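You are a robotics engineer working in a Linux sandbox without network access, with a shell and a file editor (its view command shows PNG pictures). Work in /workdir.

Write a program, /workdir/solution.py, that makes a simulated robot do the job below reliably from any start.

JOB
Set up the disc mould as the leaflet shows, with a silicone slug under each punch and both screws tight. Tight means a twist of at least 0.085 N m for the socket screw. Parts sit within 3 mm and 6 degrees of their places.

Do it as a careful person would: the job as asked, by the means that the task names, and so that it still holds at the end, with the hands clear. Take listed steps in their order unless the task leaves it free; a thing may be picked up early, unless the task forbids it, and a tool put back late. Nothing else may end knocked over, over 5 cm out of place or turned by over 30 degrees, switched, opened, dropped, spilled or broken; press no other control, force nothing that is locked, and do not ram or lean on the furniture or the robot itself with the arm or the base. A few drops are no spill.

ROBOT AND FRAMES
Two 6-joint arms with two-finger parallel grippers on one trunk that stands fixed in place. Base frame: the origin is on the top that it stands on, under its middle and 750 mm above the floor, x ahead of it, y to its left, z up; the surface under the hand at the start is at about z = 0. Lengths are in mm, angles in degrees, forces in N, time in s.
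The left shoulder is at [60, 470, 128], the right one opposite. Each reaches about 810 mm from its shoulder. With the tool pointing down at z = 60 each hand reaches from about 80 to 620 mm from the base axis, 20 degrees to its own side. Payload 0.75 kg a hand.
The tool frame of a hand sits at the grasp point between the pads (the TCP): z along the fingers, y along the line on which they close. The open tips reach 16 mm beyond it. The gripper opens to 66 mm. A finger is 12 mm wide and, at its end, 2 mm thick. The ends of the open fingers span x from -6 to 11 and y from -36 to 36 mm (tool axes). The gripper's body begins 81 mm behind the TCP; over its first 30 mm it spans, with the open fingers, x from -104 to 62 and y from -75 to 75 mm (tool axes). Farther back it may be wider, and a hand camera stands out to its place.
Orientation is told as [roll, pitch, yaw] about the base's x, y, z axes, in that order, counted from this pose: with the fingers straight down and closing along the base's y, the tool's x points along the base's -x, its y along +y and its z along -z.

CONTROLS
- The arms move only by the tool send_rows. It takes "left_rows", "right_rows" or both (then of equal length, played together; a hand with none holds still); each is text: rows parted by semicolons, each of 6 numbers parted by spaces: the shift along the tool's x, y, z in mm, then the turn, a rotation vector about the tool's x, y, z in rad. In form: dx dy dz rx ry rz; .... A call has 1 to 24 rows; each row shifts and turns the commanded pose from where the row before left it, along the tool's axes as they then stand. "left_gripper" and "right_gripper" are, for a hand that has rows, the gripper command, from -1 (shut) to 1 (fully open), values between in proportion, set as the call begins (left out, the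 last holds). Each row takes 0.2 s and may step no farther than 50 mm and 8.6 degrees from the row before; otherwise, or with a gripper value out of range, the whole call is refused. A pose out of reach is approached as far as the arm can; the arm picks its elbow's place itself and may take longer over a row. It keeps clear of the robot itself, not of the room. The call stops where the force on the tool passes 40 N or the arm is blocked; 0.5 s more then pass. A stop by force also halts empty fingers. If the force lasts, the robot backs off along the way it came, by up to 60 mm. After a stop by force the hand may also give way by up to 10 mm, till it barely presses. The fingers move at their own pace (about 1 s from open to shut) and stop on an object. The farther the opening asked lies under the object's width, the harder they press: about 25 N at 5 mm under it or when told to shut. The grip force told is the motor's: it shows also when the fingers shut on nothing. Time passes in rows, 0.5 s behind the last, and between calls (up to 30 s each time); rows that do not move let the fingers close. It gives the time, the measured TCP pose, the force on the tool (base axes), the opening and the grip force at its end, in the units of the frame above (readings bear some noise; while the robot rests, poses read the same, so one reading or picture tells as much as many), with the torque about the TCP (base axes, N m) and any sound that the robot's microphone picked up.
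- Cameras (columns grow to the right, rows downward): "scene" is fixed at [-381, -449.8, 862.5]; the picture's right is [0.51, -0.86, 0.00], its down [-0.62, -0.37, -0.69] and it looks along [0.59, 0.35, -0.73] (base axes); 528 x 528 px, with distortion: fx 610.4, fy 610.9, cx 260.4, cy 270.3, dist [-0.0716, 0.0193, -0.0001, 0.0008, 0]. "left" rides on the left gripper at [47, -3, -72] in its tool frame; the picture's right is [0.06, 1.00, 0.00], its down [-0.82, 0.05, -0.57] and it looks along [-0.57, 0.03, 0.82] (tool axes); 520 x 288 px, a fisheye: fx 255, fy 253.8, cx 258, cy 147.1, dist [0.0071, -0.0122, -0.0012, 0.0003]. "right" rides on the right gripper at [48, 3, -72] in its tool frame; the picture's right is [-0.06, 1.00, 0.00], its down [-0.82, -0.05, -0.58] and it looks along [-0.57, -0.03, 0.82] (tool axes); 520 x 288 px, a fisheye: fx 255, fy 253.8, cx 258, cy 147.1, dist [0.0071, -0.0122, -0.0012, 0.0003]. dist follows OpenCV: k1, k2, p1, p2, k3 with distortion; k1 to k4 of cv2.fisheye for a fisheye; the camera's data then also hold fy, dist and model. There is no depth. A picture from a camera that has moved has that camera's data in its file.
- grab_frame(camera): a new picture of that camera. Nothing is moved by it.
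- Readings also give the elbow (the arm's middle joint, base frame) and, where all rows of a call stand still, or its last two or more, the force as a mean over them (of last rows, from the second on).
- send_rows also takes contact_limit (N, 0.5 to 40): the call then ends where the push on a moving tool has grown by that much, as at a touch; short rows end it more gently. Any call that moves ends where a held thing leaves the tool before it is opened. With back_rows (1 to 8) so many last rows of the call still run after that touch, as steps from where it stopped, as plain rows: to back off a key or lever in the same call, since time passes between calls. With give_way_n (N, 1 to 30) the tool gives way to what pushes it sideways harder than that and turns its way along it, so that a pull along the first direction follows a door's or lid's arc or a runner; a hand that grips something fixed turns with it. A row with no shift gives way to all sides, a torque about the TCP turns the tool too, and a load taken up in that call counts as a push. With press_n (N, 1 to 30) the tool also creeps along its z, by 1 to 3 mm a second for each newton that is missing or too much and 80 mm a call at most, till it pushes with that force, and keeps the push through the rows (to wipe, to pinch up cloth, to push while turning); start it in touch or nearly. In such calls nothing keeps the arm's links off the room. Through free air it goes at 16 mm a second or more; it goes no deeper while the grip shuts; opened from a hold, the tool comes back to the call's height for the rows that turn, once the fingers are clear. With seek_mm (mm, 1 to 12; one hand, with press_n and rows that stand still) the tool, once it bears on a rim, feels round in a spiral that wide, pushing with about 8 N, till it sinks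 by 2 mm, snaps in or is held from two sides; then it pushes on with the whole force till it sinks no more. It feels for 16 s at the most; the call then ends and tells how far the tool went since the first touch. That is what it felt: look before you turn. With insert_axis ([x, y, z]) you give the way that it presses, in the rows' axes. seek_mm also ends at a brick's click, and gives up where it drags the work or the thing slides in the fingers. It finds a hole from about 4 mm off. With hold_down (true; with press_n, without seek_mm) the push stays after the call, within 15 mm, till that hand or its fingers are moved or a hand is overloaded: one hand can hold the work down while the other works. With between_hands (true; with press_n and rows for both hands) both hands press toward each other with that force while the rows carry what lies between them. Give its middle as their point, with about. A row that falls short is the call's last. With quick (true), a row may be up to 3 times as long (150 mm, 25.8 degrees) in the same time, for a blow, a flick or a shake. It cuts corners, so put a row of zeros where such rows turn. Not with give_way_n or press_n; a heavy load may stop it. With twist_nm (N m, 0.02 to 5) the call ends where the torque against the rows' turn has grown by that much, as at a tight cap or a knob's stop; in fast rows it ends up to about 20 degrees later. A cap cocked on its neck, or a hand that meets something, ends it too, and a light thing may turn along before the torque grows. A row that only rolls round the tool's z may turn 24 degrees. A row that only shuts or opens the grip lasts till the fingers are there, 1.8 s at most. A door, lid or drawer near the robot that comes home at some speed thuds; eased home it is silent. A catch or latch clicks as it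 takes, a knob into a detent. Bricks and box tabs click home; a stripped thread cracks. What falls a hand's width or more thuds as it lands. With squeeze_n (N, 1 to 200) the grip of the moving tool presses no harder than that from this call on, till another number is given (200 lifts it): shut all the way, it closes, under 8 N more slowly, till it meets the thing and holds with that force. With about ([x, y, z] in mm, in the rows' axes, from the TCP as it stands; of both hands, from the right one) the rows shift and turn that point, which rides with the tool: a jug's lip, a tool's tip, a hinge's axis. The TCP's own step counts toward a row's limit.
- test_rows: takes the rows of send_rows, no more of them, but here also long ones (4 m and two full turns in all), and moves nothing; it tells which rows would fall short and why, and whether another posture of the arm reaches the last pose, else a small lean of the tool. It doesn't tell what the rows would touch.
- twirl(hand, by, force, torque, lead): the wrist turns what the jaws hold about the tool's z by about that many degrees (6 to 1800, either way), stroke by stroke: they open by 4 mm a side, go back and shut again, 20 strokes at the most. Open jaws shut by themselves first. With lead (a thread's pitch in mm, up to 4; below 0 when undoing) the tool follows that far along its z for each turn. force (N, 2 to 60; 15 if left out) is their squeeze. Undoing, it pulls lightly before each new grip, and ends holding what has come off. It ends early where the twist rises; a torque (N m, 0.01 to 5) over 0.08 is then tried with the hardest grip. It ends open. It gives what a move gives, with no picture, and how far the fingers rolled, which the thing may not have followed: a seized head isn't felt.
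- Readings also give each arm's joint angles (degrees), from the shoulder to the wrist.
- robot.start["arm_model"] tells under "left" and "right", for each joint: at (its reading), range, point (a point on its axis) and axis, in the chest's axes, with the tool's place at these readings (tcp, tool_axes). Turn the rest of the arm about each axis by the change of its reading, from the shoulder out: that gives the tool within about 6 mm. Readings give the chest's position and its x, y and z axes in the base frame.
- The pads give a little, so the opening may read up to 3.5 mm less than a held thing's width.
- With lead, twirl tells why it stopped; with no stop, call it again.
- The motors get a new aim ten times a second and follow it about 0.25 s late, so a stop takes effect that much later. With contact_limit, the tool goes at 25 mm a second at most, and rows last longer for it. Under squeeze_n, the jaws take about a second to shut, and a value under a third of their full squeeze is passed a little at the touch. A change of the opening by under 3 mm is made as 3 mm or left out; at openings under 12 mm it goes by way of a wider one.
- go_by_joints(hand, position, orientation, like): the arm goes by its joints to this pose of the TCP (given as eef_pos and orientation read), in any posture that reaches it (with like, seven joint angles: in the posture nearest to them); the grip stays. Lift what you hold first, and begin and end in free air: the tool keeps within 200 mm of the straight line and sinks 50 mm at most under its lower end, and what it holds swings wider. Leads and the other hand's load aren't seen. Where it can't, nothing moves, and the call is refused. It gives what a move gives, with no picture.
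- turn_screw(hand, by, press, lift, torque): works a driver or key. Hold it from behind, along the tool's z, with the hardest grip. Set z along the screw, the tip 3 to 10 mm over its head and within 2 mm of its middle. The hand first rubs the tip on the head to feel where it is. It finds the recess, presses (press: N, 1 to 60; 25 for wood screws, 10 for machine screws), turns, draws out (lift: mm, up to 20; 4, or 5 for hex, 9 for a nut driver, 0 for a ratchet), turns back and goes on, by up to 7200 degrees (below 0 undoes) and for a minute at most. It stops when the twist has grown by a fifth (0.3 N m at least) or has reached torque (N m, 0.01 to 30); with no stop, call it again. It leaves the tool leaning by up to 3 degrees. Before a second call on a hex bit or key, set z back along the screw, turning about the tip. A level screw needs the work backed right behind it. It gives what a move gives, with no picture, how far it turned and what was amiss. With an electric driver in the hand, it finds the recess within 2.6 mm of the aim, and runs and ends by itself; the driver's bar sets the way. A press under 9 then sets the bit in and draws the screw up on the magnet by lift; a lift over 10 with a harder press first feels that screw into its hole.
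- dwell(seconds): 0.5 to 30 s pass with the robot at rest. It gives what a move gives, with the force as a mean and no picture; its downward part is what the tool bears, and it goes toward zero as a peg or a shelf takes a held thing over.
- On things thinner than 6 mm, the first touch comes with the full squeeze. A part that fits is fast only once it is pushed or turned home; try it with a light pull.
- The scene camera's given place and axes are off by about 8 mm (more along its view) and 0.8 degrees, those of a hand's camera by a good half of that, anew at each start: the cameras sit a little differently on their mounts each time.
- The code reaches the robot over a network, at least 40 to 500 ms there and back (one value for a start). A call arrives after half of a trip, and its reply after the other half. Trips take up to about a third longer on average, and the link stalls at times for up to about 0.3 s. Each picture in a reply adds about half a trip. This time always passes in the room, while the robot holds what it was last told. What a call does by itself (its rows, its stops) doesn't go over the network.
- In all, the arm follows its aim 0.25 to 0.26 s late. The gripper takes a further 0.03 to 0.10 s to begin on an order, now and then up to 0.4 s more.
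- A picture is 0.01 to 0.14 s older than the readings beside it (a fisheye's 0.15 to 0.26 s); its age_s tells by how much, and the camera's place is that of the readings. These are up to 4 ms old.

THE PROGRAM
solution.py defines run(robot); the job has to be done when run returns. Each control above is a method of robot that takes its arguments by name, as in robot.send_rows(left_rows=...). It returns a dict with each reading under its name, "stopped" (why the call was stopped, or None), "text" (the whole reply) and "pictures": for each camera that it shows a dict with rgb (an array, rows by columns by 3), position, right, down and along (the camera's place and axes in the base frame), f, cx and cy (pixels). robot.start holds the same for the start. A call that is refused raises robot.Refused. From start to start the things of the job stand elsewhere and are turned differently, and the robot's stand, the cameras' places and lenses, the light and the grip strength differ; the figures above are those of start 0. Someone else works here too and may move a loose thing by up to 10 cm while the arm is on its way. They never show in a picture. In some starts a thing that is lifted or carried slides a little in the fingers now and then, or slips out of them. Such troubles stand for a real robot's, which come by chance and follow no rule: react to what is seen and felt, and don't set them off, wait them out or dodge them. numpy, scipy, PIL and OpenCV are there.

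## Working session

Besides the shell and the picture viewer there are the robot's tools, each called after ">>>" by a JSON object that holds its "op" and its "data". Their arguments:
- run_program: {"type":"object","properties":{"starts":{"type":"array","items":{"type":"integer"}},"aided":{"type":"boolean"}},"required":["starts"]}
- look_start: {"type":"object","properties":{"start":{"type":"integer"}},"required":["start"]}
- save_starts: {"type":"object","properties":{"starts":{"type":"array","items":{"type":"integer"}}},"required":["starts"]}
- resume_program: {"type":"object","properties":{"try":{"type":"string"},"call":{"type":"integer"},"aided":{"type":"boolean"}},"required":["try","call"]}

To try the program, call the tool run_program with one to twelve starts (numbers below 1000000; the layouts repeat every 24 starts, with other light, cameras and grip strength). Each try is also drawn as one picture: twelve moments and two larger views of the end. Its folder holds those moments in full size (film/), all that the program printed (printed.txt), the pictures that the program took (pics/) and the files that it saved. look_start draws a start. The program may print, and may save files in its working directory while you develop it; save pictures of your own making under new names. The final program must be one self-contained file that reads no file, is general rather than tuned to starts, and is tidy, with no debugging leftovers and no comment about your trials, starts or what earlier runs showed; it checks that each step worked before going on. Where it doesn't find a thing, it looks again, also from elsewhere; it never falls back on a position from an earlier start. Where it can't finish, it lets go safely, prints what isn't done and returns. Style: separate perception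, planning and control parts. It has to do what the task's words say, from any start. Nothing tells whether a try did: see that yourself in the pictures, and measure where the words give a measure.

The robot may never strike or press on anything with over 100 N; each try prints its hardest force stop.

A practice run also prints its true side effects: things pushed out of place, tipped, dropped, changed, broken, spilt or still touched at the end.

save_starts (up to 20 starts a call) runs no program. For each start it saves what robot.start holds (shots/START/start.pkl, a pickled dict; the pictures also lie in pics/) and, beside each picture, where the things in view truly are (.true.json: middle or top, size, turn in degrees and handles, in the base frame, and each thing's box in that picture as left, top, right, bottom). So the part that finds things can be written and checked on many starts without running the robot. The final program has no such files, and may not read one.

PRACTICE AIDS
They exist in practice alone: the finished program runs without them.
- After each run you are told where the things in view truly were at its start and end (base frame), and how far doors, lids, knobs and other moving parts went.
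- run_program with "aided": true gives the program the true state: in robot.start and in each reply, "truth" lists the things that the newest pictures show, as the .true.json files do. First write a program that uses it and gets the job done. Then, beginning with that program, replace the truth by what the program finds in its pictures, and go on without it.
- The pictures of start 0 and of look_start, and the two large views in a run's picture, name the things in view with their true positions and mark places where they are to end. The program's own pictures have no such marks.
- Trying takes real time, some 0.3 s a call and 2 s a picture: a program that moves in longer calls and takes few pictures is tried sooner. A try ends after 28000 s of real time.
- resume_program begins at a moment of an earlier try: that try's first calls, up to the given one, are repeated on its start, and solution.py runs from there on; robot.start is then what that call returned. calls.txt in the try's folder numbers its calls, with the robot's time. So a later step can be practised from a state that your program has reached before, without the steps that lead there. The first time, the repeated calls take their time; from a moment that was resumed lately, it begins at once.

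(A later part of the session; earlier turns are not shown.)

View /workdir/runs/031_start13/film.png

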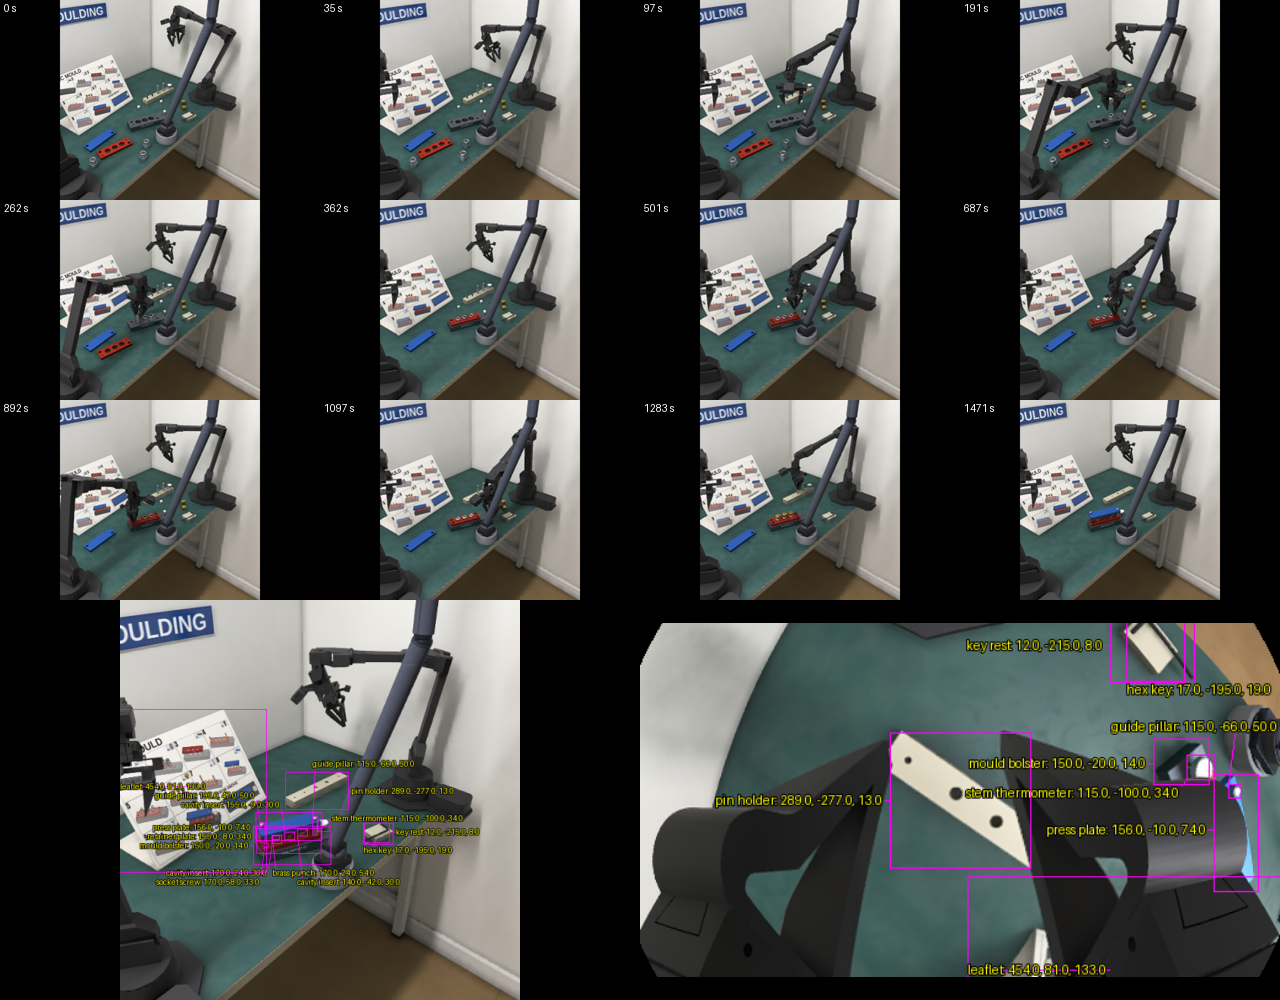

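```bash
cd /workdir && grep -v -E "^ *[0-9]+ +gap " runs/031_start13/notes.txt | sed -n '1,215p' | cut -c1-200
```

```text
   0 == survey the bench 
  54 bolster left 0.94 1.00 [145.14 -27.3 ] -117
  54 bolster left 0.95 0.73 [144.01 -22.1 ] -117
  54 bolster right 0.93 0.77 [165.68 -36.85] -117
  54 bolster right 0.86 1.00 [162.1  -33.13] -117
  54 bolster right 0.91 0.65 [160.91 -21.81] -118
  54 bolster right 0.92 0.57 [174.38 -37.31] -117
  54 bolster left 0.92 0.57 [141.7  -31.77] -116
  54 bolster right 0.92 0.52 [170.   -35.15] -117
  54 bolster right 0.89 0.50 [165.58 -25.32] -117
  54 cands rack [([286.0, -270.0], 0, -96, 0.93)]
  80 cands retainer plate [([126.0, 215.0], 0, 79, 1.22)]
  80 cands press plate [([222.0, 227.0], 0, 96, 1.56)]
  80 cands key's stand [([19.0, -214.0], 0, 78, 0.67)]
  80 cands insert [([29.0, 108.0], 0, 0, 2.21), ([-11.0, 171.0], 0, 0, 1.45), ([113.0, 337.0], 0, 0, 1.34)]
  80 cands punch [([47.0, -89.0], 0, 0, 2.13), ([119.0, -300.0], 0, 0, 1.34), ([79.0, -255.0], 0, 0, 1.08)]
  80 cands slug [([149.0, -162.0], 0, 0, 2.19), ([236.0, -233.0], 0, 0, 2.15), ([294.0, -97.0], 0, 0, 1.77)]
  80 == set in the insert at (24.0, 0.0) 
  80 cal [array([-0.83, -0.22,  0.18,  1.05,  0.73,  2.49,  0.12,  0.25]), array([ 0.4 , -0.32,  0.07,  0.46, -1.45, -3.27, -0.05, -0.13])]
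  80 [('bols', [151.0, -20.0]), ('rack', [292.0, -274.0]), ('scre', [298.0, -175.0]), ('scre', [296.0, -217.0]), ('pill', [292.0, -264.0]), ('pill', [289.0, -314.0]), ('ther', [285.0, -372.0]), ('reta
  80  take insert left 0 255.0 [-11.15 170.64   0.  ] 0
  84   spare insert 0.76 1.00 [-1.01 -0.7  -0.06 -0.23  0.02 -0.  ]
  86   spare insert 0.72 1.00 [-0.25 -0.55  0.02 -0.35 -0.04 -0.  ]
  94   shut 23.8 32.7 [-0.51 -0.92  0.99]
  96   held 0.67 0.77 [-0.39  0.01 -0.16 -0.33 -0.12  0.  ] slid 0.67 [-0.37  0.03 -0.2  -0.27 -0.17  0.02] 23.8
  99   held 0.69 0.77 [-0.38  0.02 -0.04 -0.4   0.11  0.  ] slid 0.69 [-0.38  0.05 -0.06 -0.37  0.1   0.03] 23.8
  99   group bolster 0.92 0.24 [ 0.5   0.37 -0.09 -0.02 -0.06  0.04]
  99   target 0.92 0.24 [0. 0. 0.]
 101   held 0.71 0.77 [-0.46 -0.06  0.13 -0.17  0.17 -0.01] slid 0.71 [-0.5  -0.07  0.24 -0.19  0.2  -0.04] 23.8
 101   group bolster 0.93 0.24 [-0.3  -0.21 -0.14 -0.   -0.   -0.04]
 101   target 0.93 0.24 [-0. -0. -0.]
 101   peck (0, 0) [-0.74 -0.2   9.79  0.13  0.25  0.3 ]
 115      sunk 1.7 lag 3.9 12.3
 115   sunk to 9.7
 119   group bolster 0.81 0.49 [ 0.35  0.26 -0.33 -0.09 -0.1  -0.05]
 119   judge 0.68 0.56 [ 0.07  0.05 -0.73 -0.16  0.15 -0.  ]
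 119 == set in the insert at (-12.0, 0.0) 
 119  take insert left 0 300.0 [ 29.11 108.28   0.  ] 0
 123   spare insert 0.75 1.00 [-0.62  0.06 -0.09 -0.23 -0.07  0.  ]
 125   spare insert 0.75 1.00 [ 0.18 -0.34 -0.13 -0.2  -0.22 -0.  ]
 132   shut 24.2 33.0 [ 0.47 -1.06  1.13]
 134   held 0.66 0.79 [-0.21 -0.   -0.23  0.07  0.   -0.  ] slid 0.66 [-0.19 -0.01 -0.3   0.07 -0.03 -0.01] 24.2
 137   held 0.73 0.78 [-0.18 -0.01 -0.26  0.37 -0.09 -0.  ] slid 0.74 [-0.16 -0.   -0.34  0.48 -0.15 -0.  ] 24.2
 137   group bolster 0.94 0.28 [ 0.34  0.16  0.06  0.13 -0.02  0.04]
 137   target 0.94 0.29 [0.02 0.01 0.02]
 139   held 0.77 0.78 [-0.15 -0.   -0.33  0.23 -0.05 -0.  ] slid 0.77 [-0.12 -0.01 -0.45  0.28 -0.11 -0.  ] 24.2
 139   group bolster 0.89 0.32 [-0.07  0.03 -0.59  0.06  0.03 -0.01]
 139   target 0.94 0.30 [ 0.02 -0.    0.02]
 139   peck (0, 0) [-0.14 -0.22  8.81  0.16 -0.17  0.05]
 155      sunk 2.2 lag 3.1 10.9
 155   sunk to 10.2
 159   group bolster 0.83 0.57 [ 0.29  0.12 -0.14  0.05 -0.01  0.01]
 159   judge 0.74 0.56 [ 0.   -0.05  0.01  0.01  0.13 -0.  ]
 159 == set in the insert at (-48.0, 0.0) 
 159  take insert left -8 285.0 [113.45 336.61   0.  ] 0
 163   spare insert 0.82 1.00 [ 0.06  0.43 -0.2  -0.41 -0.12  0.  ]
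 165   spare insert 0.77 1.00 [ 0.17 -0.47 -0.32 -0.27  0.02  0.  ]
 170   shut 23.9 32.4 [-1.29 -0.97  0.92]
 172   held 0.81 0.81 [ 0.32  0.05 -0.18 -0.29  0.28 -0.07] slid 0.81 [ 0.38  0.04 -0.36 -0.45  0.18 -0.14] 23.9
 175   held 0.73 0.81 [ 0.27  0.01 -0.14 -0.23  0.39 -0.05] slid 0.74 [ 0.36 -0.01 -0.48 -0.32  0.29 -0.1 ] 23.9
 175   group bolster 0.89 0.37 [ 0.52  0.09 -0.15  0.05  0.03  0.02]
 175   target 0.95 0.33 [ 0.04 -0.    0.07]
 177   held 0.74 0.80 [ 0.29  0.01 -0.21 -0.25  0.71 -0.06] slid 0.75 [ 0.41  0.   -0.52 -0.43  0.45 -0.13] 23.9
 177   group bolster 0.88 0.38 [-0.33  0.19 -0.64 -0.01  0.02  0.06]
 177   target 0.94 0.31 [ 0.07 -0.03  0.11]
 177   peck (0, 0) [-0.81 -0.27  8.73  0.4  -0.02 -0.07]
 190   held 0.74 0.79 [ 0.65  0.11 -0.29  0.28  1.14  0.06] slid 0.74 [ 0.77  0.1  -0.68  0.24  1.02  0.07] 23.8
 190   group bolster 0.87 0.39 [-0.31 -0.14  0.22  0.07  0.05  0.03]
 190   target 0.93 0.29 [ 0.09 -0.02  0.12]
 190   peck (0, 0) [-0.27  2.07  5.53  1.05  0.78 -0.11]
 208      sunk 1.5 lag 5.0 7.8
 208   sunk to 9.5
 212   group bolster 0.80 0.63 [ 0.27  0.11 -0.15  0.08 -0.29  0.01]
 212   judge 0.68 0.58 [-0.22 -0.01 -0.35  0.07 -0.08 -0.  ]
 212 == set in the retainer plate at (-12.0, 0.0) 
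 212  take retainer plate left 0 180.0 [126.33 214.52   0.  ] 0
 216   spare retainer plate 0.96 0.66 [ 0.09  0.11  0.17 -0.06 -0.04  0.03]
 218   spare retainer plate 0.96 0.67 [ 0.01 -0.27  0.03 -0.19 -0.01  0.  ]
 223   shut 49.5 32.6 [-0.48 -0.62  0.69]
 225   held 0.95 0.64 [-0.42  0.04 -0.22 -0.05  0.01 -0.1 ] slid 0.95 [-0.42  0.04 -0.24 -0.08  0.02 -0.1 ] 49.5
 227 TROUBLE Trouble the left arm was stopped in row 7 (left hand): the held thing left the tool; the commanded pose is now the measured one
 227 == set in the retainer plate at (-12.0, 0.0) recover
 230 == set in the retainer plate at (-12.0, 0.0) 
 245 cands retainer plate [([125.0, 130.0], 0, 75, 0.84)]
 245  take retainer plate left 0 180.0 [125.09 130.     0.  ] 0
 249   spare retainer plate 0.97 0.67 [ 0.18  0.05  0.13 -0.1   0.01 -0.09]
 251   spare retainer plate 0.97 0.67 [ 0.01 -0.38  0.04 -0.12  0.01  0.04]
 255   shut 49.5 32.9 [-0.15 -2.08  1.13]
 257   held 0.95 0.64 [-0.35  0.05 -0.44 -0.1  -0.22  0.06] slid 0.95 [-0.32  0.05 -0.51 -0.13 -0.18  0.06] 49.5
 260   held 0.93 0.64 [-0.39  0.04 -0.38 -0.07 -0.25  0.1 ] slid 0.93 [-0.37  0.04 -0.43 -0.08 -0.22  0.1 ] 49.5
 260   group bolster 0.78 0.34 [ 0.03 -0.22  0.61  0.23  0.02  0.37]
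 260   target 0.80 0.37 [ 0.16  0.02 -0.02]
 263   held 0.92 0.64 [-0.36  0.03 -0.42 -0.12 -0.2   0.05] slid 0.92 [-0.34  0.03 -0.47 -0.14 -0.17  0.05] 49.5
 263   group bolster 0.00 0.00 [ 0. -0.  0.  0.  0. -0.]
 263   peck (0, 0) [ 0.67 -0.24  7.74  0.01  0.03  0.04]
 280      sunk 1.2 lag 3.3 11.5
 280   sunk to 27.2
 284   group bolster 0.76 0.69 [-0.3  -0.26  0.08  0.48 -0.34  0.07]
 284   judge 0.91 0.40 [ 0.14 -0.45 -0.   -0.04  0.11  0.05]
 284 == set in the screw at (-80.0, -13.0) 
 286  take screw right 0 45.0 [ 295.62 -217.     13.  ] 0
 290   group rack 0.78 0.38 [-0.35  0.25  0.49  0.59 -0.12 -0.26]
 290   spare screw 0.79 0.68 [-0.08  0.04 -0.01  0.01 -0.02  0.  ]
 292   spare screw 0.80 0.67 [ 0.12 -0.28  0.01  0.02 -0.03 -0.  ]
 299   shut 8.6 33.1 [0.19 0.99 0.52]
 301   held 0.83 0.61 [-0.54 -0.25 -0.16  0.75 -0.52 -0.04] slid 0.84 [-0.22 -0.12 -0.83  1.34 -0.83 -0.06] 8.6
 304   held 0.82 0.61 [-0.65 -0.21 -0.3   0.85  0.   -0.03] slid 0.87 [ 0.25 -0.06 -2.4   1.28 -0.55 -0.03] 8.6
 304   group bolster 0.77 0.28 [-0.93 -0.26  0.37  0.59 -0.38  0.23]
 304   target 0.95 0.24 [ 0.05 -0.33 -0.  ]
 306   held 0.80 0.63 [-0.55 -0.17 -0.28  0.88  1.09 -0.03] slid 0.86 [ 0.37 -0.04 -2.42  1.25  0.41 -0.02] 8.6
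 306   group bolster 0.74 0.26 [ 0.89  1.32 -0.56  0.58 -0.34  0.21]
 306   target 0.95 0.21 [-0.04 -0.31 -0.02]
 306   peck (0, 0) [-0.74  0.78 10.99 -1.09  0.12 -0.11]
 317      sunk 3.3 lag 0.9 11.8
 317   sunk to 27.3
 320 == start the screw at (-80.0, -13.0) 
 322  turn left 45.09979990841951 -194.90020009158047
 326   group bolster 0.75 0.27 [-0.22  0.06 -0.49  0.48 -0.17  0.01]
 326   screw 0.81 0.69 [0.29 0.3  0.39] 26.0 [([26.0, 52.0], 0, -58.0)]
 334   stroke 21.0 {} 0.8 8.6 [0.56 0.72 0.17] 33.0 8.5 [-1.31  0.23 -0.29] turned 240 None
 341   stroke 21.0 {} 1.0 8.5 [-0.32 -0.12 -0.85] 32.9 8.3 [-0.49 -0.16 -1.12] turned 240 None
 350   stroke 21.0 {} 0.6 8.3 [-0.42 -0.07  0.02] 33.5 8.3 [ 0.01 -0.12 -0.46] turned 240 None
 359   stroke 21.0 {} 1.1 7.9 [-1.18 -1.26  0.69] 32.5 7.7 [ 0.83 -0.37  0.41] turned 240 None
 363   group bolster 0.75 0.24 [-0.75 -1.03 -0.12  0.51 -0.12 -0.46]
 363   screw 0.86 0.71 [0.29 0.26 0.35] 23.33333333333333 [([23.0, 49.0], 0, 77.0)]
 364 == set in the screw at (56.0, 13.0) 
 366  take screw right 0 45.0 [ 298.41 -175.1    13.  ] 0
 370   group rack 0.90 0.26 [-0.72  0.66  0.86  0.18 -0.09 -0.02]
 370   spare screw 0.79 0.67 [-0.09  0.13 -0.01  0.02 -0.02  0.  ]
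 372   spare screw 0.77 0.67 [-0.12 -0.63  0.    0.01 -0.03 -0.  ]
 378   shut 8.6 32.6 [ 0.54 -0.14 -0.78]
 380   held 0.79 0.61 [-0.47  0.14 -0.05 -0.83 -0.56  0.01] slid 0.81 [-0.7   0.05  0.4  -1.38 -0.43  0.01] 8.6
 383   held 0.78 0.61 [-0.39  0.13 -0.08 -0.85 -0.71  0.01] slid 0.83 [-0.35  0.02 -0.26 -1.51 -0.72  0.  ] 8.6
 383   group bolster 0.85 0.59 [-0.51 -0.14 -0.    0.63 -0.16  0.01]
 383   target 0.96 0.31 [-0.09 -0.34  0.03]
 385   held 0.73 0.61 [-0.28  0.17 -0.09 -0.87 -0.1   0.01] slid 0.75 [-0.21  0.1  -0.37 -1.39 -0.03  0.02] 8.6
 385   group bolster 0.82 0.62 [ 0.54  0.79 -0.89  0.63 -0.26 -0.03]
 385   target 0.95 0.31 [-0.11 -0.35  0.07]
 385   peck (0, 0) [ 0.16  1.03 10.02 -0.41  0.21 -0.11]
 398      sunk 1.5 lag 3.7 13.8
 398   sunk to 25.5
 401 == start the screw at (56.0, 13.0) 
 401  turn right 198.4337884059183 -41.56621159408169
 405   group bolster 0.76 0.64 [-0.86 -0.65 -1.04  0.11 -0.19 -0.18]
 405   screw 0.44 0.67 [-0.29 -0.16 -0.36] 26.0 [([26.0, 53.0], 6, -64.0)]
 412   stroke 21.0 {} 0.5 8.6 [-0.25 -0.97 -0.61] 32.8 8.5 [ 0.16 -1.08 -1.19] turned 240 None
 421   stroke 21.0 {} 0.7 8.6 [ 1.09 -0.5   0.08] 33.2 8.5 [-0.78 -0.05 -0.39] turned 240 None
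 431   stroke 21.0 {} 0.8 8.6 [ 0.97 -0.53 -0.15] 33.6 8.5 [-0.91 -0.19 -0.96] turned 240 None
 438   stroke 21.0 {} 0.8 8.6 [ 1.55 -0.36  0.33] 33.4 8.6 [-1.04 -0.19 -0.28] turned 240 None
 442   group bolster 0.75 0.60 [-0.54 -0.63 -0.44 -0.29  0.08 -0.27]
 442   screw 0.72 0.67 [0.24 0.06 0.26] 23.33333333333333 [([23.0, 49.0], 0, 60.0)]
 443 == tighten the screw at (56.0, 13.0) 
 443  turn right 198.4337884059183 -41.56621159408169
 447   group bolster 0.82 0.64 [-0.51 -0.1  -0.78  0.22 -0.03 -0.31]
 447   screw 0.80 0.67 [ 0.18  0.01 -0.01] 23.33333333333333 [([23.0, 49.0], 0, 60.0)]
 456   stroke 21.0 {} 1.6 7.5 [1.61 0.32 0.65] 33.1 7.5 [-1.41  0.93  0.07] turned 240 None
 464   stroke 21.0 {} 0.8 7.5 [0.76 0.1  0.79] 33.4 7.5 [-0.79  0.45  0.19] turned 240 None
 474   stroke 21.0 {} 1.7 8.3 [ 1.43  0.56 -0.21] 33.5 8.3 [-1.28  0.87 -0.73] turned 240 None
 484   stroke 21.0 {} 0.7 8.3 [ 0.82  0.05 -0.29] 33.3 8.3 [-1.04  0.59 -1.01] turned 240 None
 489   stroke 21.0 {} 0.6 7.8 [-0.33 -0.38  0.45] 33.0 7.8 [ 0.16 -0.4  -0.18] turned 239 None
 493   group bolster 0.78 0.59 [-0.4  -0.78 -0.2  -0.32  0.08 -0.12]
 493   screw 0.78 0.47 [0.11 0.07 0.19] 20.0 [([20.0, 46.0], 0, -66.0)]
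 500   stroke 8.0 {'twist_nm': 0.06} 0.6 8.1 [ 0.3  -0.19  0.14] 33.4 7.9 [ 0.33 -0.14  0.34] turned 1 stopped in row 2 (right hand): the torque grew by the amount asked; the commanded pose is 
 505   group bolster 0.77 0.61 [-0.51 -0.71 -0.25 -0.08 -0.06 -0.23]
 505   screw 0.81 0.47 [0.11 0.09 0.26] 20.0 [([20.0, 46.0], 0, -68.0)]
 515   stroke 8.0 {} 0.8 8.3 [ 0.42 -0.22 -0.73] 33.2 8.3 [ 0.61 -1.   -0.73] turned 239 None
 525   stroke 8.0 {} 0.8 7.9 [-0.27 -0.42 -0.03] 32.7 7.7 [-0.09 -0.11  0.27] turned 240 None
 534   stroke 8.0 {} 0.7 7.8 [ 1.48  0.11 -0.01] 33.4 7.7 [ 1.46 -1.54  0.54] turned 240 None
 545   stroke 8.0 {} 1.1 8.3 [ 1.2   0.12 -0.55] 33.0 7.8 [-0.48  0.27  0.33] turned 240 None
 555   stroke 8.0 {} 0.8 7.7 [-0.03 -0.35  0.83] 32.9 7.9 [ 0.23 -0.56  0.81] turned 240 None
 559   group bolster 0.79 0.60 [-0.8  -0.94 -0.61 -0.34  0.05 -0.16]
 559   screw 0.76 0.47 [0.14 0.13 0.27] 20.0 [([20.0, 46.0], 0, -79.0)]
 567   stroke 8.0 {} 1.2 8.3 [ 1.26 -0.27 -0.66] 32.8 8.5 [ 1.27 -1.32 -0.23] turned 240 None
 574   stroke 8.0 {'twist_nm': 0.085} 1.1 8.1 [ 1.17 -0.07  0.64] 32.9 7.8 [ 2.04 -0.12  0.87] turned 12 stopped in row 4 (right hand): the torque grew by the amount asked; the commanded pose is 
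 579   group bolster 0.76 0.60 [-0.68 -0.64 -0.76 -0.05 -0.05 -0.26]
 579   screw 0.73 0.47 [0.12 0.15 0.23] 20.0 [([20.0, 46.0], 0, -80.0)]
 580 == tighten the screw at (-80.0, -13.0) 
 583  turn left 45.09979990841951 -194.90020009158047
 587   group bolster 0.75 0.27 [ 0.04  0.32 -0.28  0.1  -0.   -0.03]
 587   screw 0.86 0.69 [ 0.15 -0.04 -0.1 ] 23.33333333333333 []
 594   stroke 21.0 {} 1.4 7.5 [-0.83 -0.2   1.33] 32.8 7.5 [0.33 0.01 0.65] turned 240 None
 604   stroke 21.0 {} 2.0 7.9 [-0.64 -0.17  0.42] 32.3 7.7 [ 0.26  0.2  -0.08] turned 240 None
 612   stroke 21.0 {} 1.7 8.3 [-0.47  0.05 -1.63] 33.4 8.3 [ 0.22 -0.04 -2.21] turned 240 None
 619   stroke 21.0 {} 1.1 8.3 [-0.91 -0.4  -0.55] 33.1 8.3 [ 0.61 -0.06 -1.15] turned 240 None
 627   stroke 21.0 {} 0.5 7.9 [-0.52 -0.2   0.31] 33.1 7.5 [0.05 0.13 0.12] turned 240 None
 631   group bolster 0.67 0.23 [-0.46 -0.26 -1.06 -0.6   0.07  0.17]
 631   screw 0.82 0.49 [ 0.19 -0.08  0.21] 20.0 []
 637   stroke 8.0 {'twist_nm': 0.06} 1.1 7.9 [ 0.27 -0.44  0.94] 33.0 7.8 [ 0.17 -0.41  1.04] turned 17 stopped in row 3 (left hand): the torque grew by the amount asked; the commanded pose is n
 642   group bolster 0.73 0.24 [-0.12  0.29  0.17  0.18 -0.01 -0.01]
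 642   screw 0.88 0.45 [ 0.18 -0.06 -0.09] 20.0 []
 651   stroke 8.0 {} 1.9 8.2 [-0.61 -0.44  0.56] 33.3 8.5 [-0.98 -0.1   0.87] turned 240 None
 662   stroke 8.0 {} 1.0 8.8 [-0.4   0.06 -0.32] 33.1 8.5 [-0.04  0.18  0.48] turned 240 None
 671   stroke 8.0 {} 1.3 8.5 [-0.94 -0.45  0.77] 32.8 8.5 [-0.85  0.15  0.88] turned 240 None
 680   stroke 8.0 {} 0.8 8.7 [-0.76 -0.46  0.17] 33.1 8.6 [-1.15  0.14  0.29] turned 240 None
 689   stroke 8.0 {} 0.6 8.6 [-0.14 -0.04  0.56] 33.1 8.6 [-1.75  0.37  0.79] turned 239 None
 693   group bolster 0.66 0.23 [-0.25 -0.07 -0.87 -0.51  0.08  0.07]
 693   screw 0.78 0.47 [ 0.25 -0.07  0.34] 20.0 []
 701   stroke 8.0 {} 1.0 8.8 [ 0.45  0.   -0.91] 33.1 8.8 [ 0.48 -0.21 -0.37] turned 240 None
 706   stroke 8.0 {'twist_nm': 0.085} 0.7 8.8 [ 0.06 -0.56 -0.21] 32.4 8.7 [-0.29 -0.26 -0.12] turned 46 stopped in row 7 (left hand): the torque grew by the amount asked; the commanded pose is n
 711   group bolster 0.72 0.24 [-0.29  0.33 -0.07  0.14  0.04  0.08]
 711   screw 0.87 0.46 [ 0.15 -0.09 -0.  ] 20.0 []
 712 == set in the slug at (-48.0, 0.0) 
 714  take slug right 0 75.0 [ 149.24 -162.35    0.  ] 0
 718   spare slug 0.86 1.00 [-0.07 -1.01 -0.    0.03 -0.    0.  ]
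 720   spare slug 0.87 1.00 [-0.12  0.14 -0.03  0.03 -0.01  0.  ]
 726   shut 14.4 33.0 [0.39 0.46 0.93]
 728   held 0.78 0.51 [-0.41 -0.12  0.08  0.03 -0.26 -0.01] slid 0.86 [-1.66 -0.26  1.92 -0.22  8.65 -0.09] 14.4
 731   held 0.82 0.51 [-0.39 -0.08  0.    0.   -0.5  -0.01] slid 0.85 [-0.61 -0.16  0.43 -0.06 -0.55 -0.05] 14.4
 731   group bolster 0.71 0.32 [-0.88 -0.24 -0.32 -0.44  0.07 -0.35]
 731   target 0.66 0.33 [ 0.3   0.14 -0.05]
 733   held 0.76 0.51 [-0.36 -0.07 -0.    0.04  0.11 -0.01] slid 0.80 [  3.03   0.31  -5.49   0.95 -16.74   0.1 ] 14.4
 733   group bolster 0.70 0.31 [-0.43 -0.53  0.46 -0.58  0.25  0.07]
 733   target 0.72 0.29 [ 0.15  0.19 -0.04]
 733   peck (0, 0) [-0.28  1.59 10.   -0.48 -0.01  0.05]
 744      sunk 0.4 lag 4.6 12.4
```

```bash
cd /workdir && echo S13; awk '$1>=744 && $1<=1075' runs/031_start13/notes.txt | grep -v -E " gap | target | group " | cut -c1-170 | sed -n '1,200p' | grep -E "==|take|TROUBLE|sunk to|judge|cocked|cands|put down|shut" ; echo S15;  awk '$1>=965 && $1<=1120' runs/031_start15/notes.txt | grep -v -E " gap " | cut -c1-170
```

```text
S13
 744   sunk to 43.2
 748   judge slug 0.47
 748 == set in the slug at (-12.0, 0.0) 
 748  take slug right 0 60.0 [294.12 -96.85   0.  ] 0
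 761   shut 14.6 33.0 [ 0.44  0.87 -0.99]
 763 TROUBLE Askew this grasp of the slug does not suit its seat
 763 == set in the slug at (-12.0, 0.0) recover
 765  put down [ 200. -140.    0.] 0 0
 776 == set in the slug at (-12.0, 0.0) 
 776  take slug right 0 60.0 [ 200.46 -138.85    0.  ] 0
 790   shut 14.4 33.0 [-0.32  1.95  0.84]
 807   sunk to 43.5
 811   judge slug 0.50
 811 == set in the slug at (24.0, 0.0) 
 811  take slug right 0 15.0 [ 235.86 -232.88    0.  ] 0
 822   shut 14.8 33.5 [ 0.51  2.39 -0.24]
 854   sunk to 44.8
 858   judge slug 0.15
 858 == set in the punch at (-48.0, 0.0) 
 858  take punch right 0 75.0 [ 46.65 -88.63   0.  ] 0
 870   shut 23.7 33.2 [-1.15  0.29  0.54]
 934   sunk to 41.5
 938   judge 0.83 0.89 [ 0.1   0.03  0.26 -0.06 -0.11  0.  ]
 938 == set in the punch at (-12.0, 0.0) 
 938  take punch right -16 75.0 [  79.06 -254.87    0.  ] 0
 949   shut 23.7 32.9 [ 0.57  0.49 -0.33]
 968   sunk to 42.0
 972   judge 0.90 1.00 [ 0.36  0.28  2.17 -0.13  0.19 -0.  ]
 972 == set in the punch at (24.0, 0.0) 
 972  take punch right -24 75.0 [ 119.04 -300.22    0.  ] 0
 985   shut 23.7 32.5 [0.47 0.98 0.53]
1006   sunk to 45.9
1012   judge 0.89 1.00 [-0.06 -0.06  0.85  0.08  0.01 -0.  ]
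1015   judge 0.84 0.86 [ 0.01  0.01  0.39  0.12  0.02 -0.  ]
1015 == set in the pillar at (-80.0, 13.0) 
1015  take pillar right 0 60.0 [ 292.46 -264.4     4.  ] 0
1026   shut 10.7 32.8 [ 0.53  0.37 -0.2 ]
1027 TROUBLE Trouble the right arm was stopped in row 7 (right hand): the held thing left the tool; the commanded pose is now the measured one
1027 == set in the pillar at (-80.0, 13.0) recover
1030 == set in the pillar at (-80.0, 13.0) 
1039  take pillar right 0 60.0 [ 292.46 -264.4     4.  ] 0
1051   shut 10.8 32.4 [ 0.31  1.09 -0.22]
S15
 966   held 0.80 0.67 [ 0.05  0.08 -0.31  0.1  -0.35  0.05] slid 0.82 [ 0.35  0.02 -0.37  0.19  0.46  0.29] 23.5
 966   group bolster 0.77 0.52 [ 0.35  0.08  0.23  0.08 -0.43 -0.01]
 966   target 0.00 0.00 [ 0. -0.  0.]
 966   peck [ 0.85 -0.85] [ 0.69  0.95  8.74 -0.16 -0.16 -0.33]
 977   held 0.84 0.67 [-0.01 -0.05 -0.05 -0.13 -0.37 -0.11] slid 0.84 [-0.08 -0.03 -0.08 -0.28 -0.76 -0.42] 23.5
 977   group bolster 0.78 0.52 [ 0.33  0.19 -0.59  0.03 -0.35 -0.05]
 977   target 0.00 0.00 [ 0. -0.  0.]
 977   peck (0, 0) [-0.11  0.93  7.95  0.37  0.35  0.12]
 988   held 0.80 0.67 [ 0.01 -0.   -0.23 -0.   -0.41  0.  ] slid 0.83 [ 0.22  0.01 -0.61  0.13 -0.39  0.21] 23.5
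 988   group bolster 0.79 0.53 [ 0.46 -0.1  -0.14  0.11 -0.28 -0.03]
 988   target 0.00 0.00 [ 0. -0.  0.]
 988   peck [1.91 1.1 ] [ 1.27  1.39 10.3   0.49 -0.31  0.1 ]
 998   held 0.83 0.66 [-0.02  0.02 -0.05 -0.02 -0.37 -0.04] slid 0.84 [ 0.07  0.03 -0.13  0.02 -0.18 -0.03] 23.5
 998   group bolster 0.79 0.52 [ 0.39 -0.04 -0.18  0.1  -0.36  0.08]
 998   target 0.00 0.00 [ 0. -0.  0.]
 998   peck [0.  2.2] [-1.08  0.13  8.15  0.17  0.23 -0.13]
1007   held 0.84 0.63 [ 0.21  0.04 -0.36  0.08  0.49  0.07] slid 0.87 [ 0.5   0.02 -0.95  0.23  0.39  0.33] 23.5
1007   group bolster 0.78 0.53 [ 0.2   0.31  0.19  0.18 -0.38  0.02]
1007   target 0.00 0.00 [ 0.  0. -0.]
1007   peck [-1.91  1.1 ] [ 1.47  0.23 11.31 -0.6  -0.22 -0.22]
1014   held 0.73 0.68 [-0.27  0.01  0.21  0.02 -1.32  0.02] slid 0.82 [-0.86  0.05  1.31 -0.07 -1.81 -0.24] 23.5
1014   group bolster 0.78 0.52 [ 0.67  0.11 -0.11  0.   -0.46 -0.11]
1014   target 0.00 0.00 [-0. -0.  0.]
1014   peck [-1.91 -1.1 ] [0.86 2.   6.66 1.92 0.02 0.09]
1027   held 0.72 0.66 [ 0.1   0.06 -0.79  0.07 -0.04  0.04] slid 0.84 [-0.79  0.02  1.59  0.02 -1.07 -0.01] 23.5
1027   group bolster 0.77 0.52 [-0.22 -0.09 -0.62 -0.1  -0.48 -0.01]
1027   target 0.00 0.00 [-0.  0. -0.]
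1027   peck [-0.  -2.2] [ 0.96  0.32 10.4  -0.96  0.22  0.02]
1038   held 0.81 0.67 [-0.    0.01 -0.23 -0.   -0.29 -0.01] slid 0.82 [ 0.14  0.03 -0.53 -0.01 -0.41 -0.11] 23.5
1038   group bolster 0.76 0.52 [ 0.61  0.01 -0.1  -0.04 -0.41  0.12]
1038   target 0.00 0.00 [0. 0. 0.]
1038   peck [ 1.91 -1.1 ] [ 0.01  0.44  5.78  0.29  0.19 -0.16]
1048 TROUBLE Askew the punch does not go in
1048 == set in the punch at (24.0, 0.0) recover
1050  put down [ 320. -260.    0.] 0 -38
1057      sunk 8.1 lag 5.1 12.2
1060 == set in the punch at (24.0, 0.0) 
1063   group bolster 0.78 0.87 [-0.69 -0.11 -0.74 -0.17  0.22 -0.01]
1063   judge 0.30 1.00 [-0.55  0.27  1.96 -0.13 -0.22  0.  ]
1066   group bolster 0.76 0.53 [-0.23 -0.4   0.01  0.06 -0.04 -0.1 ]
1066   judge 0.30 0.86 [ 0.11 -0.13  1.28  0.02  0.01  0.  ]
1066   cocked 0.30 1.00 [-0.67  0.19 -3.75 -1.45  6.85 -0.01]
1066   cocked 0.30 0.94 [-1.12  1.01 -0.99 -8.77  2.97  0.01]
1066 TROUBLE Trouble the punch is not home
1066 == set in the punch at (24.0, 0.0) recover
1068 == set in the punch at (24.0, 0.0) 
1068  take punch right 0 0.0 [ 320.84 -259.96    0.  ] 0
1072   spare punch 0.77 1.00 [-5.25  1.77  0.08 -0.02 -0.14 -0.  ]
1074   spare punch 0.67 1.00 [-0.17 -0.23  0.1  -0.08 -0.29 -0.  ]
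1077   shut 23.5 33.0 [1.37 0.52 0.21]
1079   held 0.75 0.67 [-0.11 -0.08  0.36  0.37 -1.57 -0.02] slid 0.76 [-0.39 -0.12  0.92  0.69 -1.64 -0.1 ] 23.5
1082   held 0.79 0.67 [-0.12 -0.16  0.23  0.19 -1.51 -0.04] slid 0.81 [-0.32 -0.21  0.6   0.22 -1.5  -0.18] 23.5
1082   group bolster 0.82 0.62 [-0.19 -0.18  0.26 -0.2   0.13 -0.17]
1082   target 0.80 0.31 [ 0.38 -0.25 -0.03]
1084   held 0.77 0.67 [-0.07 -0.14  0.13  0.25 -1.54 -0.04] slid 0.78 [-0.17 -0.15  0.31  0.47 -1.63 -0.13] 23.5
1084   group bolster 0.85 0.63 [-0.33 -0.22 -0.24 -0.17 -0.03  0.02]
1084   target 0.80 0.26 [0.36 0.   0.01]
1084   peck (0, 0) [ 0.51 -0.1   9.25  0.14  0.    0.18]
1095      sunk 7.7 lag 5.8 10.1
1096      sunk 7.5 lag 5.5 10.0
1096   sunk to 42.7
1100   group bolster 0.84 0.84 [-0.14 -0.35  0.13 -0.35  0.04 -0.19]
1100   judge 0.83 0.94 [ 0.4   0.13  1.35 -0.23  0.36 -0.  ]
1100 == set in the pillar at (-80.0, 13.0) 
1100  take pillar right 0 60.0 [ 222.11 -219.09    4.  ] 0
1104   group rack 0.87 0.49 [ 0.14 -0.   -1.44 -0.03  0.05 -0.11]
1104   spare pillar 0.84 0.69 [-0.06 -0.23  0.01  0.    0.04 -0.  ]
1106   spare pillar 0.87 0.69 [-0.08  0.05  0.03 -0.02  0.   -0.  ]
1111   shut 10.7 32.3 [-0.59 -0.25 -0.1 ]
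1113   held 0.89 0.55 [-0.1  -0.02 -0.18 -0.06  0.01  0.  ] slid 0.90 [ 0.47  0.01 -1.15 -0.03 -0.28 -0.  ] 10.7
1116   held 0.93 0.55 [-0.2   0.01 -0.12  0.06 -0.26 -0.  ] slid 0.93 [ 0.05  0.01 -0.56  0.06 -0.4  -0.  ] 10.7
1116   group bolster 0.89 0.28 [ 0.05  0.08 -0.57 -0.5   0.54  0.16]
1116   target 0.95 0.18 [-0.26 -0.08 -0.02]
1118   held 0.90 0.55 [-0.14 -0.03 -0.11 -0.04 -0.12  0.  ] slid 0.91 [ 0.1  -0.05 -0.54 -0.09 -0.26  0.02] 10.7
1118   group bolster 0.87 0.28 [-0.08 -0.56 -0.81 -0.6   0.48 -0.03]
1118   target 0.92 0.17 [-0.22 -0.11 -0.05]
1118   peck (0, 0) [ 1.39 -0.33  8.86 -0.07 -0.08  0.02]
```

```bash
cd /workdir && echo S13; awk '$1>=870 && $1<=934' runs/031_start13/notes.txt | cut -c1-150 | grep -v -E "group"; echo S15;  awk '$1>=895 && $1<=966' runs/031_start15/notes.txt | grep -v -E "group|target" | cut -c1-150 | head -70
```

```text
S13
 870   shut 23.7 33.2 [-1.15  0.29  0.54]
 872   held 0.81 0.66 [-0.27 -0.05 -0.27  0.07 -1.73  0.  ] slid 0.82 [-0.13 -0.05 -0.62  0.12 -1.91  0.  ] 23.7
 875   held 0.76 0.68 [-0.35 -0.18 -0.12 -0.36 -1.02  0.  ] slid 0.80 [-0.37 -0.13 -0.17 -0.9  -1.47  0.  ] 23.7
 875   target 0.76 0.29 [-0.1   0.01 -0.03]
 877   held 0.75 0.66 [-0.25 -0.23 -0.25 -0.25 -1.35  0.  ] slid 0.75 [-0.13 -0.17 -0.49 -0.81 -1.34  0.  ] 23.7
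 877   target 0.75 0.28 [ 0.19 -0.14 -0.02]
 877   peck (0, 0) [ 0.01  1.9  10.41  0.29 -0.4   0.13]
 878      gap 10.4 miss 0.6 down 3.0 lag -inf [ 0.5  -0.44  6.29] 1.1
 879      gap 6.3 miss 1.3 down 3.0 lag -2.1 [ 0.34 -1.23  1.07] -1.3
 880      gap 1.1 miss 1.4 down 0.0 lag -0.3 [0.7  1.49 0.8 ] 1.6
 881      gap 0.8 miss 1.5 down 0.0 lag -0.3 [0.47 0.13 0.88] -1.2
 882      gap 0.9 miss 0.4 down 1.7 lag 1.4 [ 0.24 -1.03  0.87] -0.9
 883      gap 0.9 miss 1.2 down 0.0 lag 1.1 [-0.32 -0.12  0.48] 0.6
 884      gap 0.5 miss 0.4 down 1.7 lag 2.6 [0.11 1.04 0.29] 4.7
 885      gap 0.3 miss 1.0 down 1.7 lag 2.7 [-0.2   1.   -1.31] 0.0
 886      gap -1.3 miss 1.2 down 0.0 lag 2.6 [ 0.24 -0.02 -1.32] -0.5
 887      gap -1.3 miss 0.3 down 1.7 lag 4.1 [ 0.37 -0.18 -1.43] 2.4
 892   held 0.71 0.68 [ 1.25 -0.12  1.02 -0.63  0.95  0.  ] slid 0.77 [ 2.01 -0.39  0.6   0.19  4.25  0.  ] 23.7
 892   target 0.84 0.14 [ 0.33  0.26 -0.03]
 892   peck (0, 0) [-1.77 -2.7   6.51 -2.15  0.69  0.42]
 894      gap 6.2 miss 1.4 down 3.0 lag -inf [0.07 0.06 4.42] -0.9
 895      gap 4.4 miss 0.6 down 1.9 lag 1.8 [-0.03  0.06  4.32] -0.5
 896      gap 4.3 miss 0.6 down 1.8 lag 2.3 [-0.47 -0.4   2.91] -0.3
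 897      gap 2.9 miss 1.0 down 0.0 lag -0.1 [-0.47 -0.4   2.81] -0.1
 898      gap 2.8 miss 1.0 down 0.0 lag -0.2 [-0.47 -0.17  2.72] 4.6
 899      gap 2.7 miss 0.8 down 1.7 lag 1.5 [-0.47 -0.17  2.72] 7.6
 900      gap 2.7 miss 0.8 down 1.7 lag 3.2 [-0.47 -0.17  2.72] 5.6
 901      gap 2.7 miss 0.8 down 1.7 lag 4.9 [-0.47 -0.07  2.72] 6.9
 902      gap 2.7 miss 0.7 down 1.7 lag 6.6 [-0.55  0.44  2.72] 10.3
 908   held 0.67 0.66 [ 1.23 -0.03 -0.14 -0.59  2.05  0.  ] slid 0.76 [ 0.27 -0.11  3.4  -1.43  2.48  0.  ] 23.7
 908   target 0.70 0.26 [ 0.16 -0.05 -0.04]
 908   peck [0.85 0.85] [-0.49 -0.3  10.82 -0.84  0.11 -0.25]
 909      gap 10.8 miss 3.1 down 3.0 lag -inf [-0.37 -0.92  7.62] -1.1
 910      gap 7.6 miss 2.1 down 3.0 lag 0.6 [0.54 0.45 5.23] 1.8
 911      gap 5.2 miss 0.5 down 2.7 lag 2.7 [0.4  0.71 5.24] 6.1
 912      gap 5.2 miss 0.2 down 2.7 lag 5.5 [0.39 0.86 5.24] 5.5
 913      gap 5.2 miss 0.3 down 2.7 lag 8.1 [0.39 1.02 5.14] 10.0
 919   held 0.36 0.69 [ 0.23 -0.35 -0.46 -0.28 -2.03  0.  ] slid 0.74 [ 0.56 -0.11  3.03 -1.19  3.31  0.  ] 23.7
 919   target 0.75 0.23 [ 0.14 -0.07 -0.  ]
 919   peck [-0.85  0.85] [ 1.44  0.21  1.65 -1.14  0.6  -0.24]
 921      gap 5.4 miss 3.2 down 2.9 lag -inf [0.89 0.1  5.29] 1.7
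 922      gap 5.3 miss 1.0 down 2.8 lag -inf [-0.3  -0.49  2.97] -0.7
 923      gap 3.0 miss 1.0 down 0.0 lag -1.3 [-0.11 -1.09  1.66] 0.1
 924      gap 1.7 miss 1.4 down 0.0 lag -1.3 [ 0.29 -0.89  1.66] -2.1
 925      gap 1.7 miss 1.2 down 0.0 lag -0.5 [0.6  0.73 2.58] -2.2
 926      gap 2.6 miss 0.6 down 1.7 lag 0.8 [0.14 0.68 2.08] -0.9
 927      gap 2.1 miss 0.4 down 1.7 lag 1.7 [-0.18  0.62  1.28] 0.6
 928      gap 1.3 miss 0.5 down 1.7 lag -2.3 [ 0.77 -0.82 -2.75] -1.7
 934      sunk 6.3 lag 5.5 14.1
 934   sunk to 41.5
S15
 895   spare punch 0.89 1.00 [ 0.13 -0.1   0.14 -0.05  0.   -0.  ]
 900   shut 23.5 32.8 [ 0.02  1.15 -0.65]
 902   held 0.85 0.64 [ 0.03 -0.34 -0.41 -0.39  0.62 -0.26] slid 0.89 [ 0.27 -0.32 -1.27 -0.85 -0.53 -0.83] 23.5
 905   held 0.67 0.64 [-0.28  0.22 -0.24  0.26  0.77  0.18] slid 0.86 [ 1.02 -0.06 -4.14  0.03 -5.38  0.12] 23.5
 907   held 0.87 0.67 [ 0.03 -0.05 -0.02 -0.09 -0.15 -0.07] slid 0.87 [ 0.01 -0.04 -0.08 -0.14 -0.35 -0.13] 23.5
 907   peck (0, 0) [-0.55  0.66  9.14  0.36  0.29 -0.13]
 908      gap 9.1 miss 1.0 down 3.0 lag -inf [-0.35  1.6   6.24] -0.6
 909      gap 6.2 miss 0.7 down 3.0 lag 0.5 [-0.28  1.55  4.76] 0.8
 910      gap 4.8 miss 0.7 down 2.3 lag 1.6 [0.22 0.98 4.3 ] 2.9
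 911      gap 4.3 miss 0.3 down 1.8 lag 3.3 [0.1  1.08 4.2 ] 5.6
 912      gap 4.2 miss 0.3 down 1.7 lag 5.0 [0.11 1.18 4.19] 10.6
 918   held 0.85 0.66 [ 0.04 -0.03 -0.07 -0.04 -0.12 -0.03] slid 0.86 [ 0.07 -0.04 -0.19 -0.09 -0.26 -0.05] 23.5
 918   peck (0, 0) [-1.1   2.38  9.86  0.12  0.07 -0.11]
 919      gap 9.9 miss 1.4 down 3.0 lag -inf [-0.08  2.03  9.18] 2.9
 920      gap 9.2 miss 0.5 down 3.0 lag -inf [0.98 1.13 5.57] 0.1
 921      gap 5.6 miss 0.9 down 3.0 lag 2.3 [0.81 0.72 4.93] 4.6
 922      gap 4.9 miss 0.7 down 2.4 lag 5.6 [0.72 0.82 4.93] 7.7
 923      gap 4.9 miss 0.6 down 2.4 lag 7.1 [0.58 0.81 4.83] 8.6
 929   held 0.86 0.66 [ 0.03  0.01 -0.17  0.02 -0.21  0.02] slid 0.87 [ 0.16 -0.01 -0.42  0.06 -0.26  0.13] 23.5
 929   peck [0.85 0.85] [-0.75  1.48  6.79  0.1  -0.01 -0.15]
 930      gap 6.8 miss 1.7 down 3.0 lag -inf [-1.33  0.66  5.77] 1.1
 931      gap 5.8 miss 1.4 down 3.0 lag 1.8 [-0.73  0.65  4.37] 2.3
 932      gap 4.4 miss 0.8 down 1.9 lag 1.9 [-0.76  0.65  4.27] 2.8
 933      gap 4.3 miss 0.8 down 1.8 lag 3.7 [-0.76  0.65  4.27] 5.5
 934      gap 4.3 miss 0.8 down 1.8 lag 5.5 [-0.76  0.75  4.17] 8.0
 935      gap 4.2 miss 0.8 down 1.7 lag 7.1 [-0.76  0.82  4.09] 9.8
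 941   held 0.87 0.67 [ 0.03 -0.03 -0.1  -0.07 -0.24 -0.06] slid 0.87 [ 0.07 -0.01 -0.28 -0.14 -0.5  -0.21] 23.5
 941   peck [-0.85  0.85] [0.34 1.8  9.   0.44 0.11 0.23]
 942      gap 9.0 miss 1.2 down 3.0 lag -inf [1.07 0.09 6.48] 2.6
 943      gap 6.5 miss 1.3 down 3.0 lag 0.9 [1.31 0.49 3.96] 7.3
 944      gap 4.0 miss 1.3 down 0.0 lag -0.2 [1.34 0.49 3.75] 8.3
 945      gap 3.8 miss 1.3 down 0.0 lag -0.2 [1.24 0.49 3.76] 5.3
 946      gap 3.8 miss 1.2 down 0.0 lag -0.1 [1.28 0.55 3.77] 4.4
 947      gap 3.8 miss 1.2 down 0.0 lag -1.0 [1.28 0.55 3.77] 4.2
 948      gap 3.8 miss 1.2 down 0.0 lag -1.0 [1.28 0.55 3.77] 6.5
 949      gap 3.8 miss 1.2 down 0.0 lag -1.0 [1.2  0.55 3.77] 4.4
 950      gap 3.8 miss 1.2 down 1.7 lag 0.7 [1.11 0.57 3.8 ] 4.3
 951      gap 3.8 miss 1.1 down 1.7 lag 2.3 [1.15 0.57 3.7 ] 10.2
 957   held 0.82 0.67 [-0.09  0.01 -0.11  0.01 -0.62  0.01] slid 0.84 [-0.18  0.02 -0.36 -0.02 -1.48 -0.09] 23.5
 957   peck [-0.85 -0.85] [ 1.06 -0.62  9.85  0.61 -0.09 -0.26]
 958      gap 9.9 miss 2.2 down 3.0 lag -inf [ 1.7  -0.46  5.53] 4.4
 959      gap 5.5 miss 2.1 down 3.0 lag 3.4 [ 1.62 -0.4   5.44] 6.5
 960      gap 5.4 miss 2.0 down 2.9 lag 6.8 [ 1.66 -0.04  5.35] 10.1
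 966   held 0.80 0.67 [ 0.05  0.08 -0.31  0.1  -0.35  0.05] slid 0.82 [ 0.35  0.02 -0.37  0.19  0.46  0.29] 23.5
 966   peck [ 0.85 -0.85] [ 0.69  0.95  8.74 -0.16 -0.16 -0.33]
```

```bash
cd /workdir && cat tmp/v3.py; grep -n "take punch" runs/031_start15/notes.txt; python tmp/v3.py 031_start15:907,031_start15:918,031_start15:957,031_start13:877,031_start13:892,031_start13:919
```

```text
# usage: v3.py RUN:n,...  zoom on the held part
exec(open('/workdir/dev/off.py').read())
ims=[];cache={}
for a in sys.argv[1].split(','):
    r,n=a.split(':');r=r if '_' in r else '023_start'+r
    if r not in cache: cache[r]=loadrun(r)
    p=[p for p in cache[r][2] if p.n==int(n)][0];m=cache[r][1].mount(p.side)
    c=p.project(carry(inv(m),[PINCH]))[0];s=5
    im=cv2.getRectSubPix(canvas(p,s),(100*s,100*s),(float(c[0]*s),float((c[1]-12)*s)));cv2.putText(im,a,(5,20),0,.7,(0,255,255),2);ims.append(im)
while len(ims)%4: ims.append(ims[0]*0)
cv2.imwrite('/workdir/tmp/v.png',np.vstack([np.hstack(ims[i:i+4]) for i in range(0,len(ims),4)]))
319: 824  take punch right 0 120.0 [ -10.42 -158.93    0.  ] 0
343: 857  take punch right -8 90.0 [  66.68 -214.74    0.  ] 0
367: 889  take punch right -32 75.0 [ 103.76 -339.98    0.  ] 0
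505:1068  take punch right 0 0.0 [ 320.84 -259.96    0.  ] 0
```

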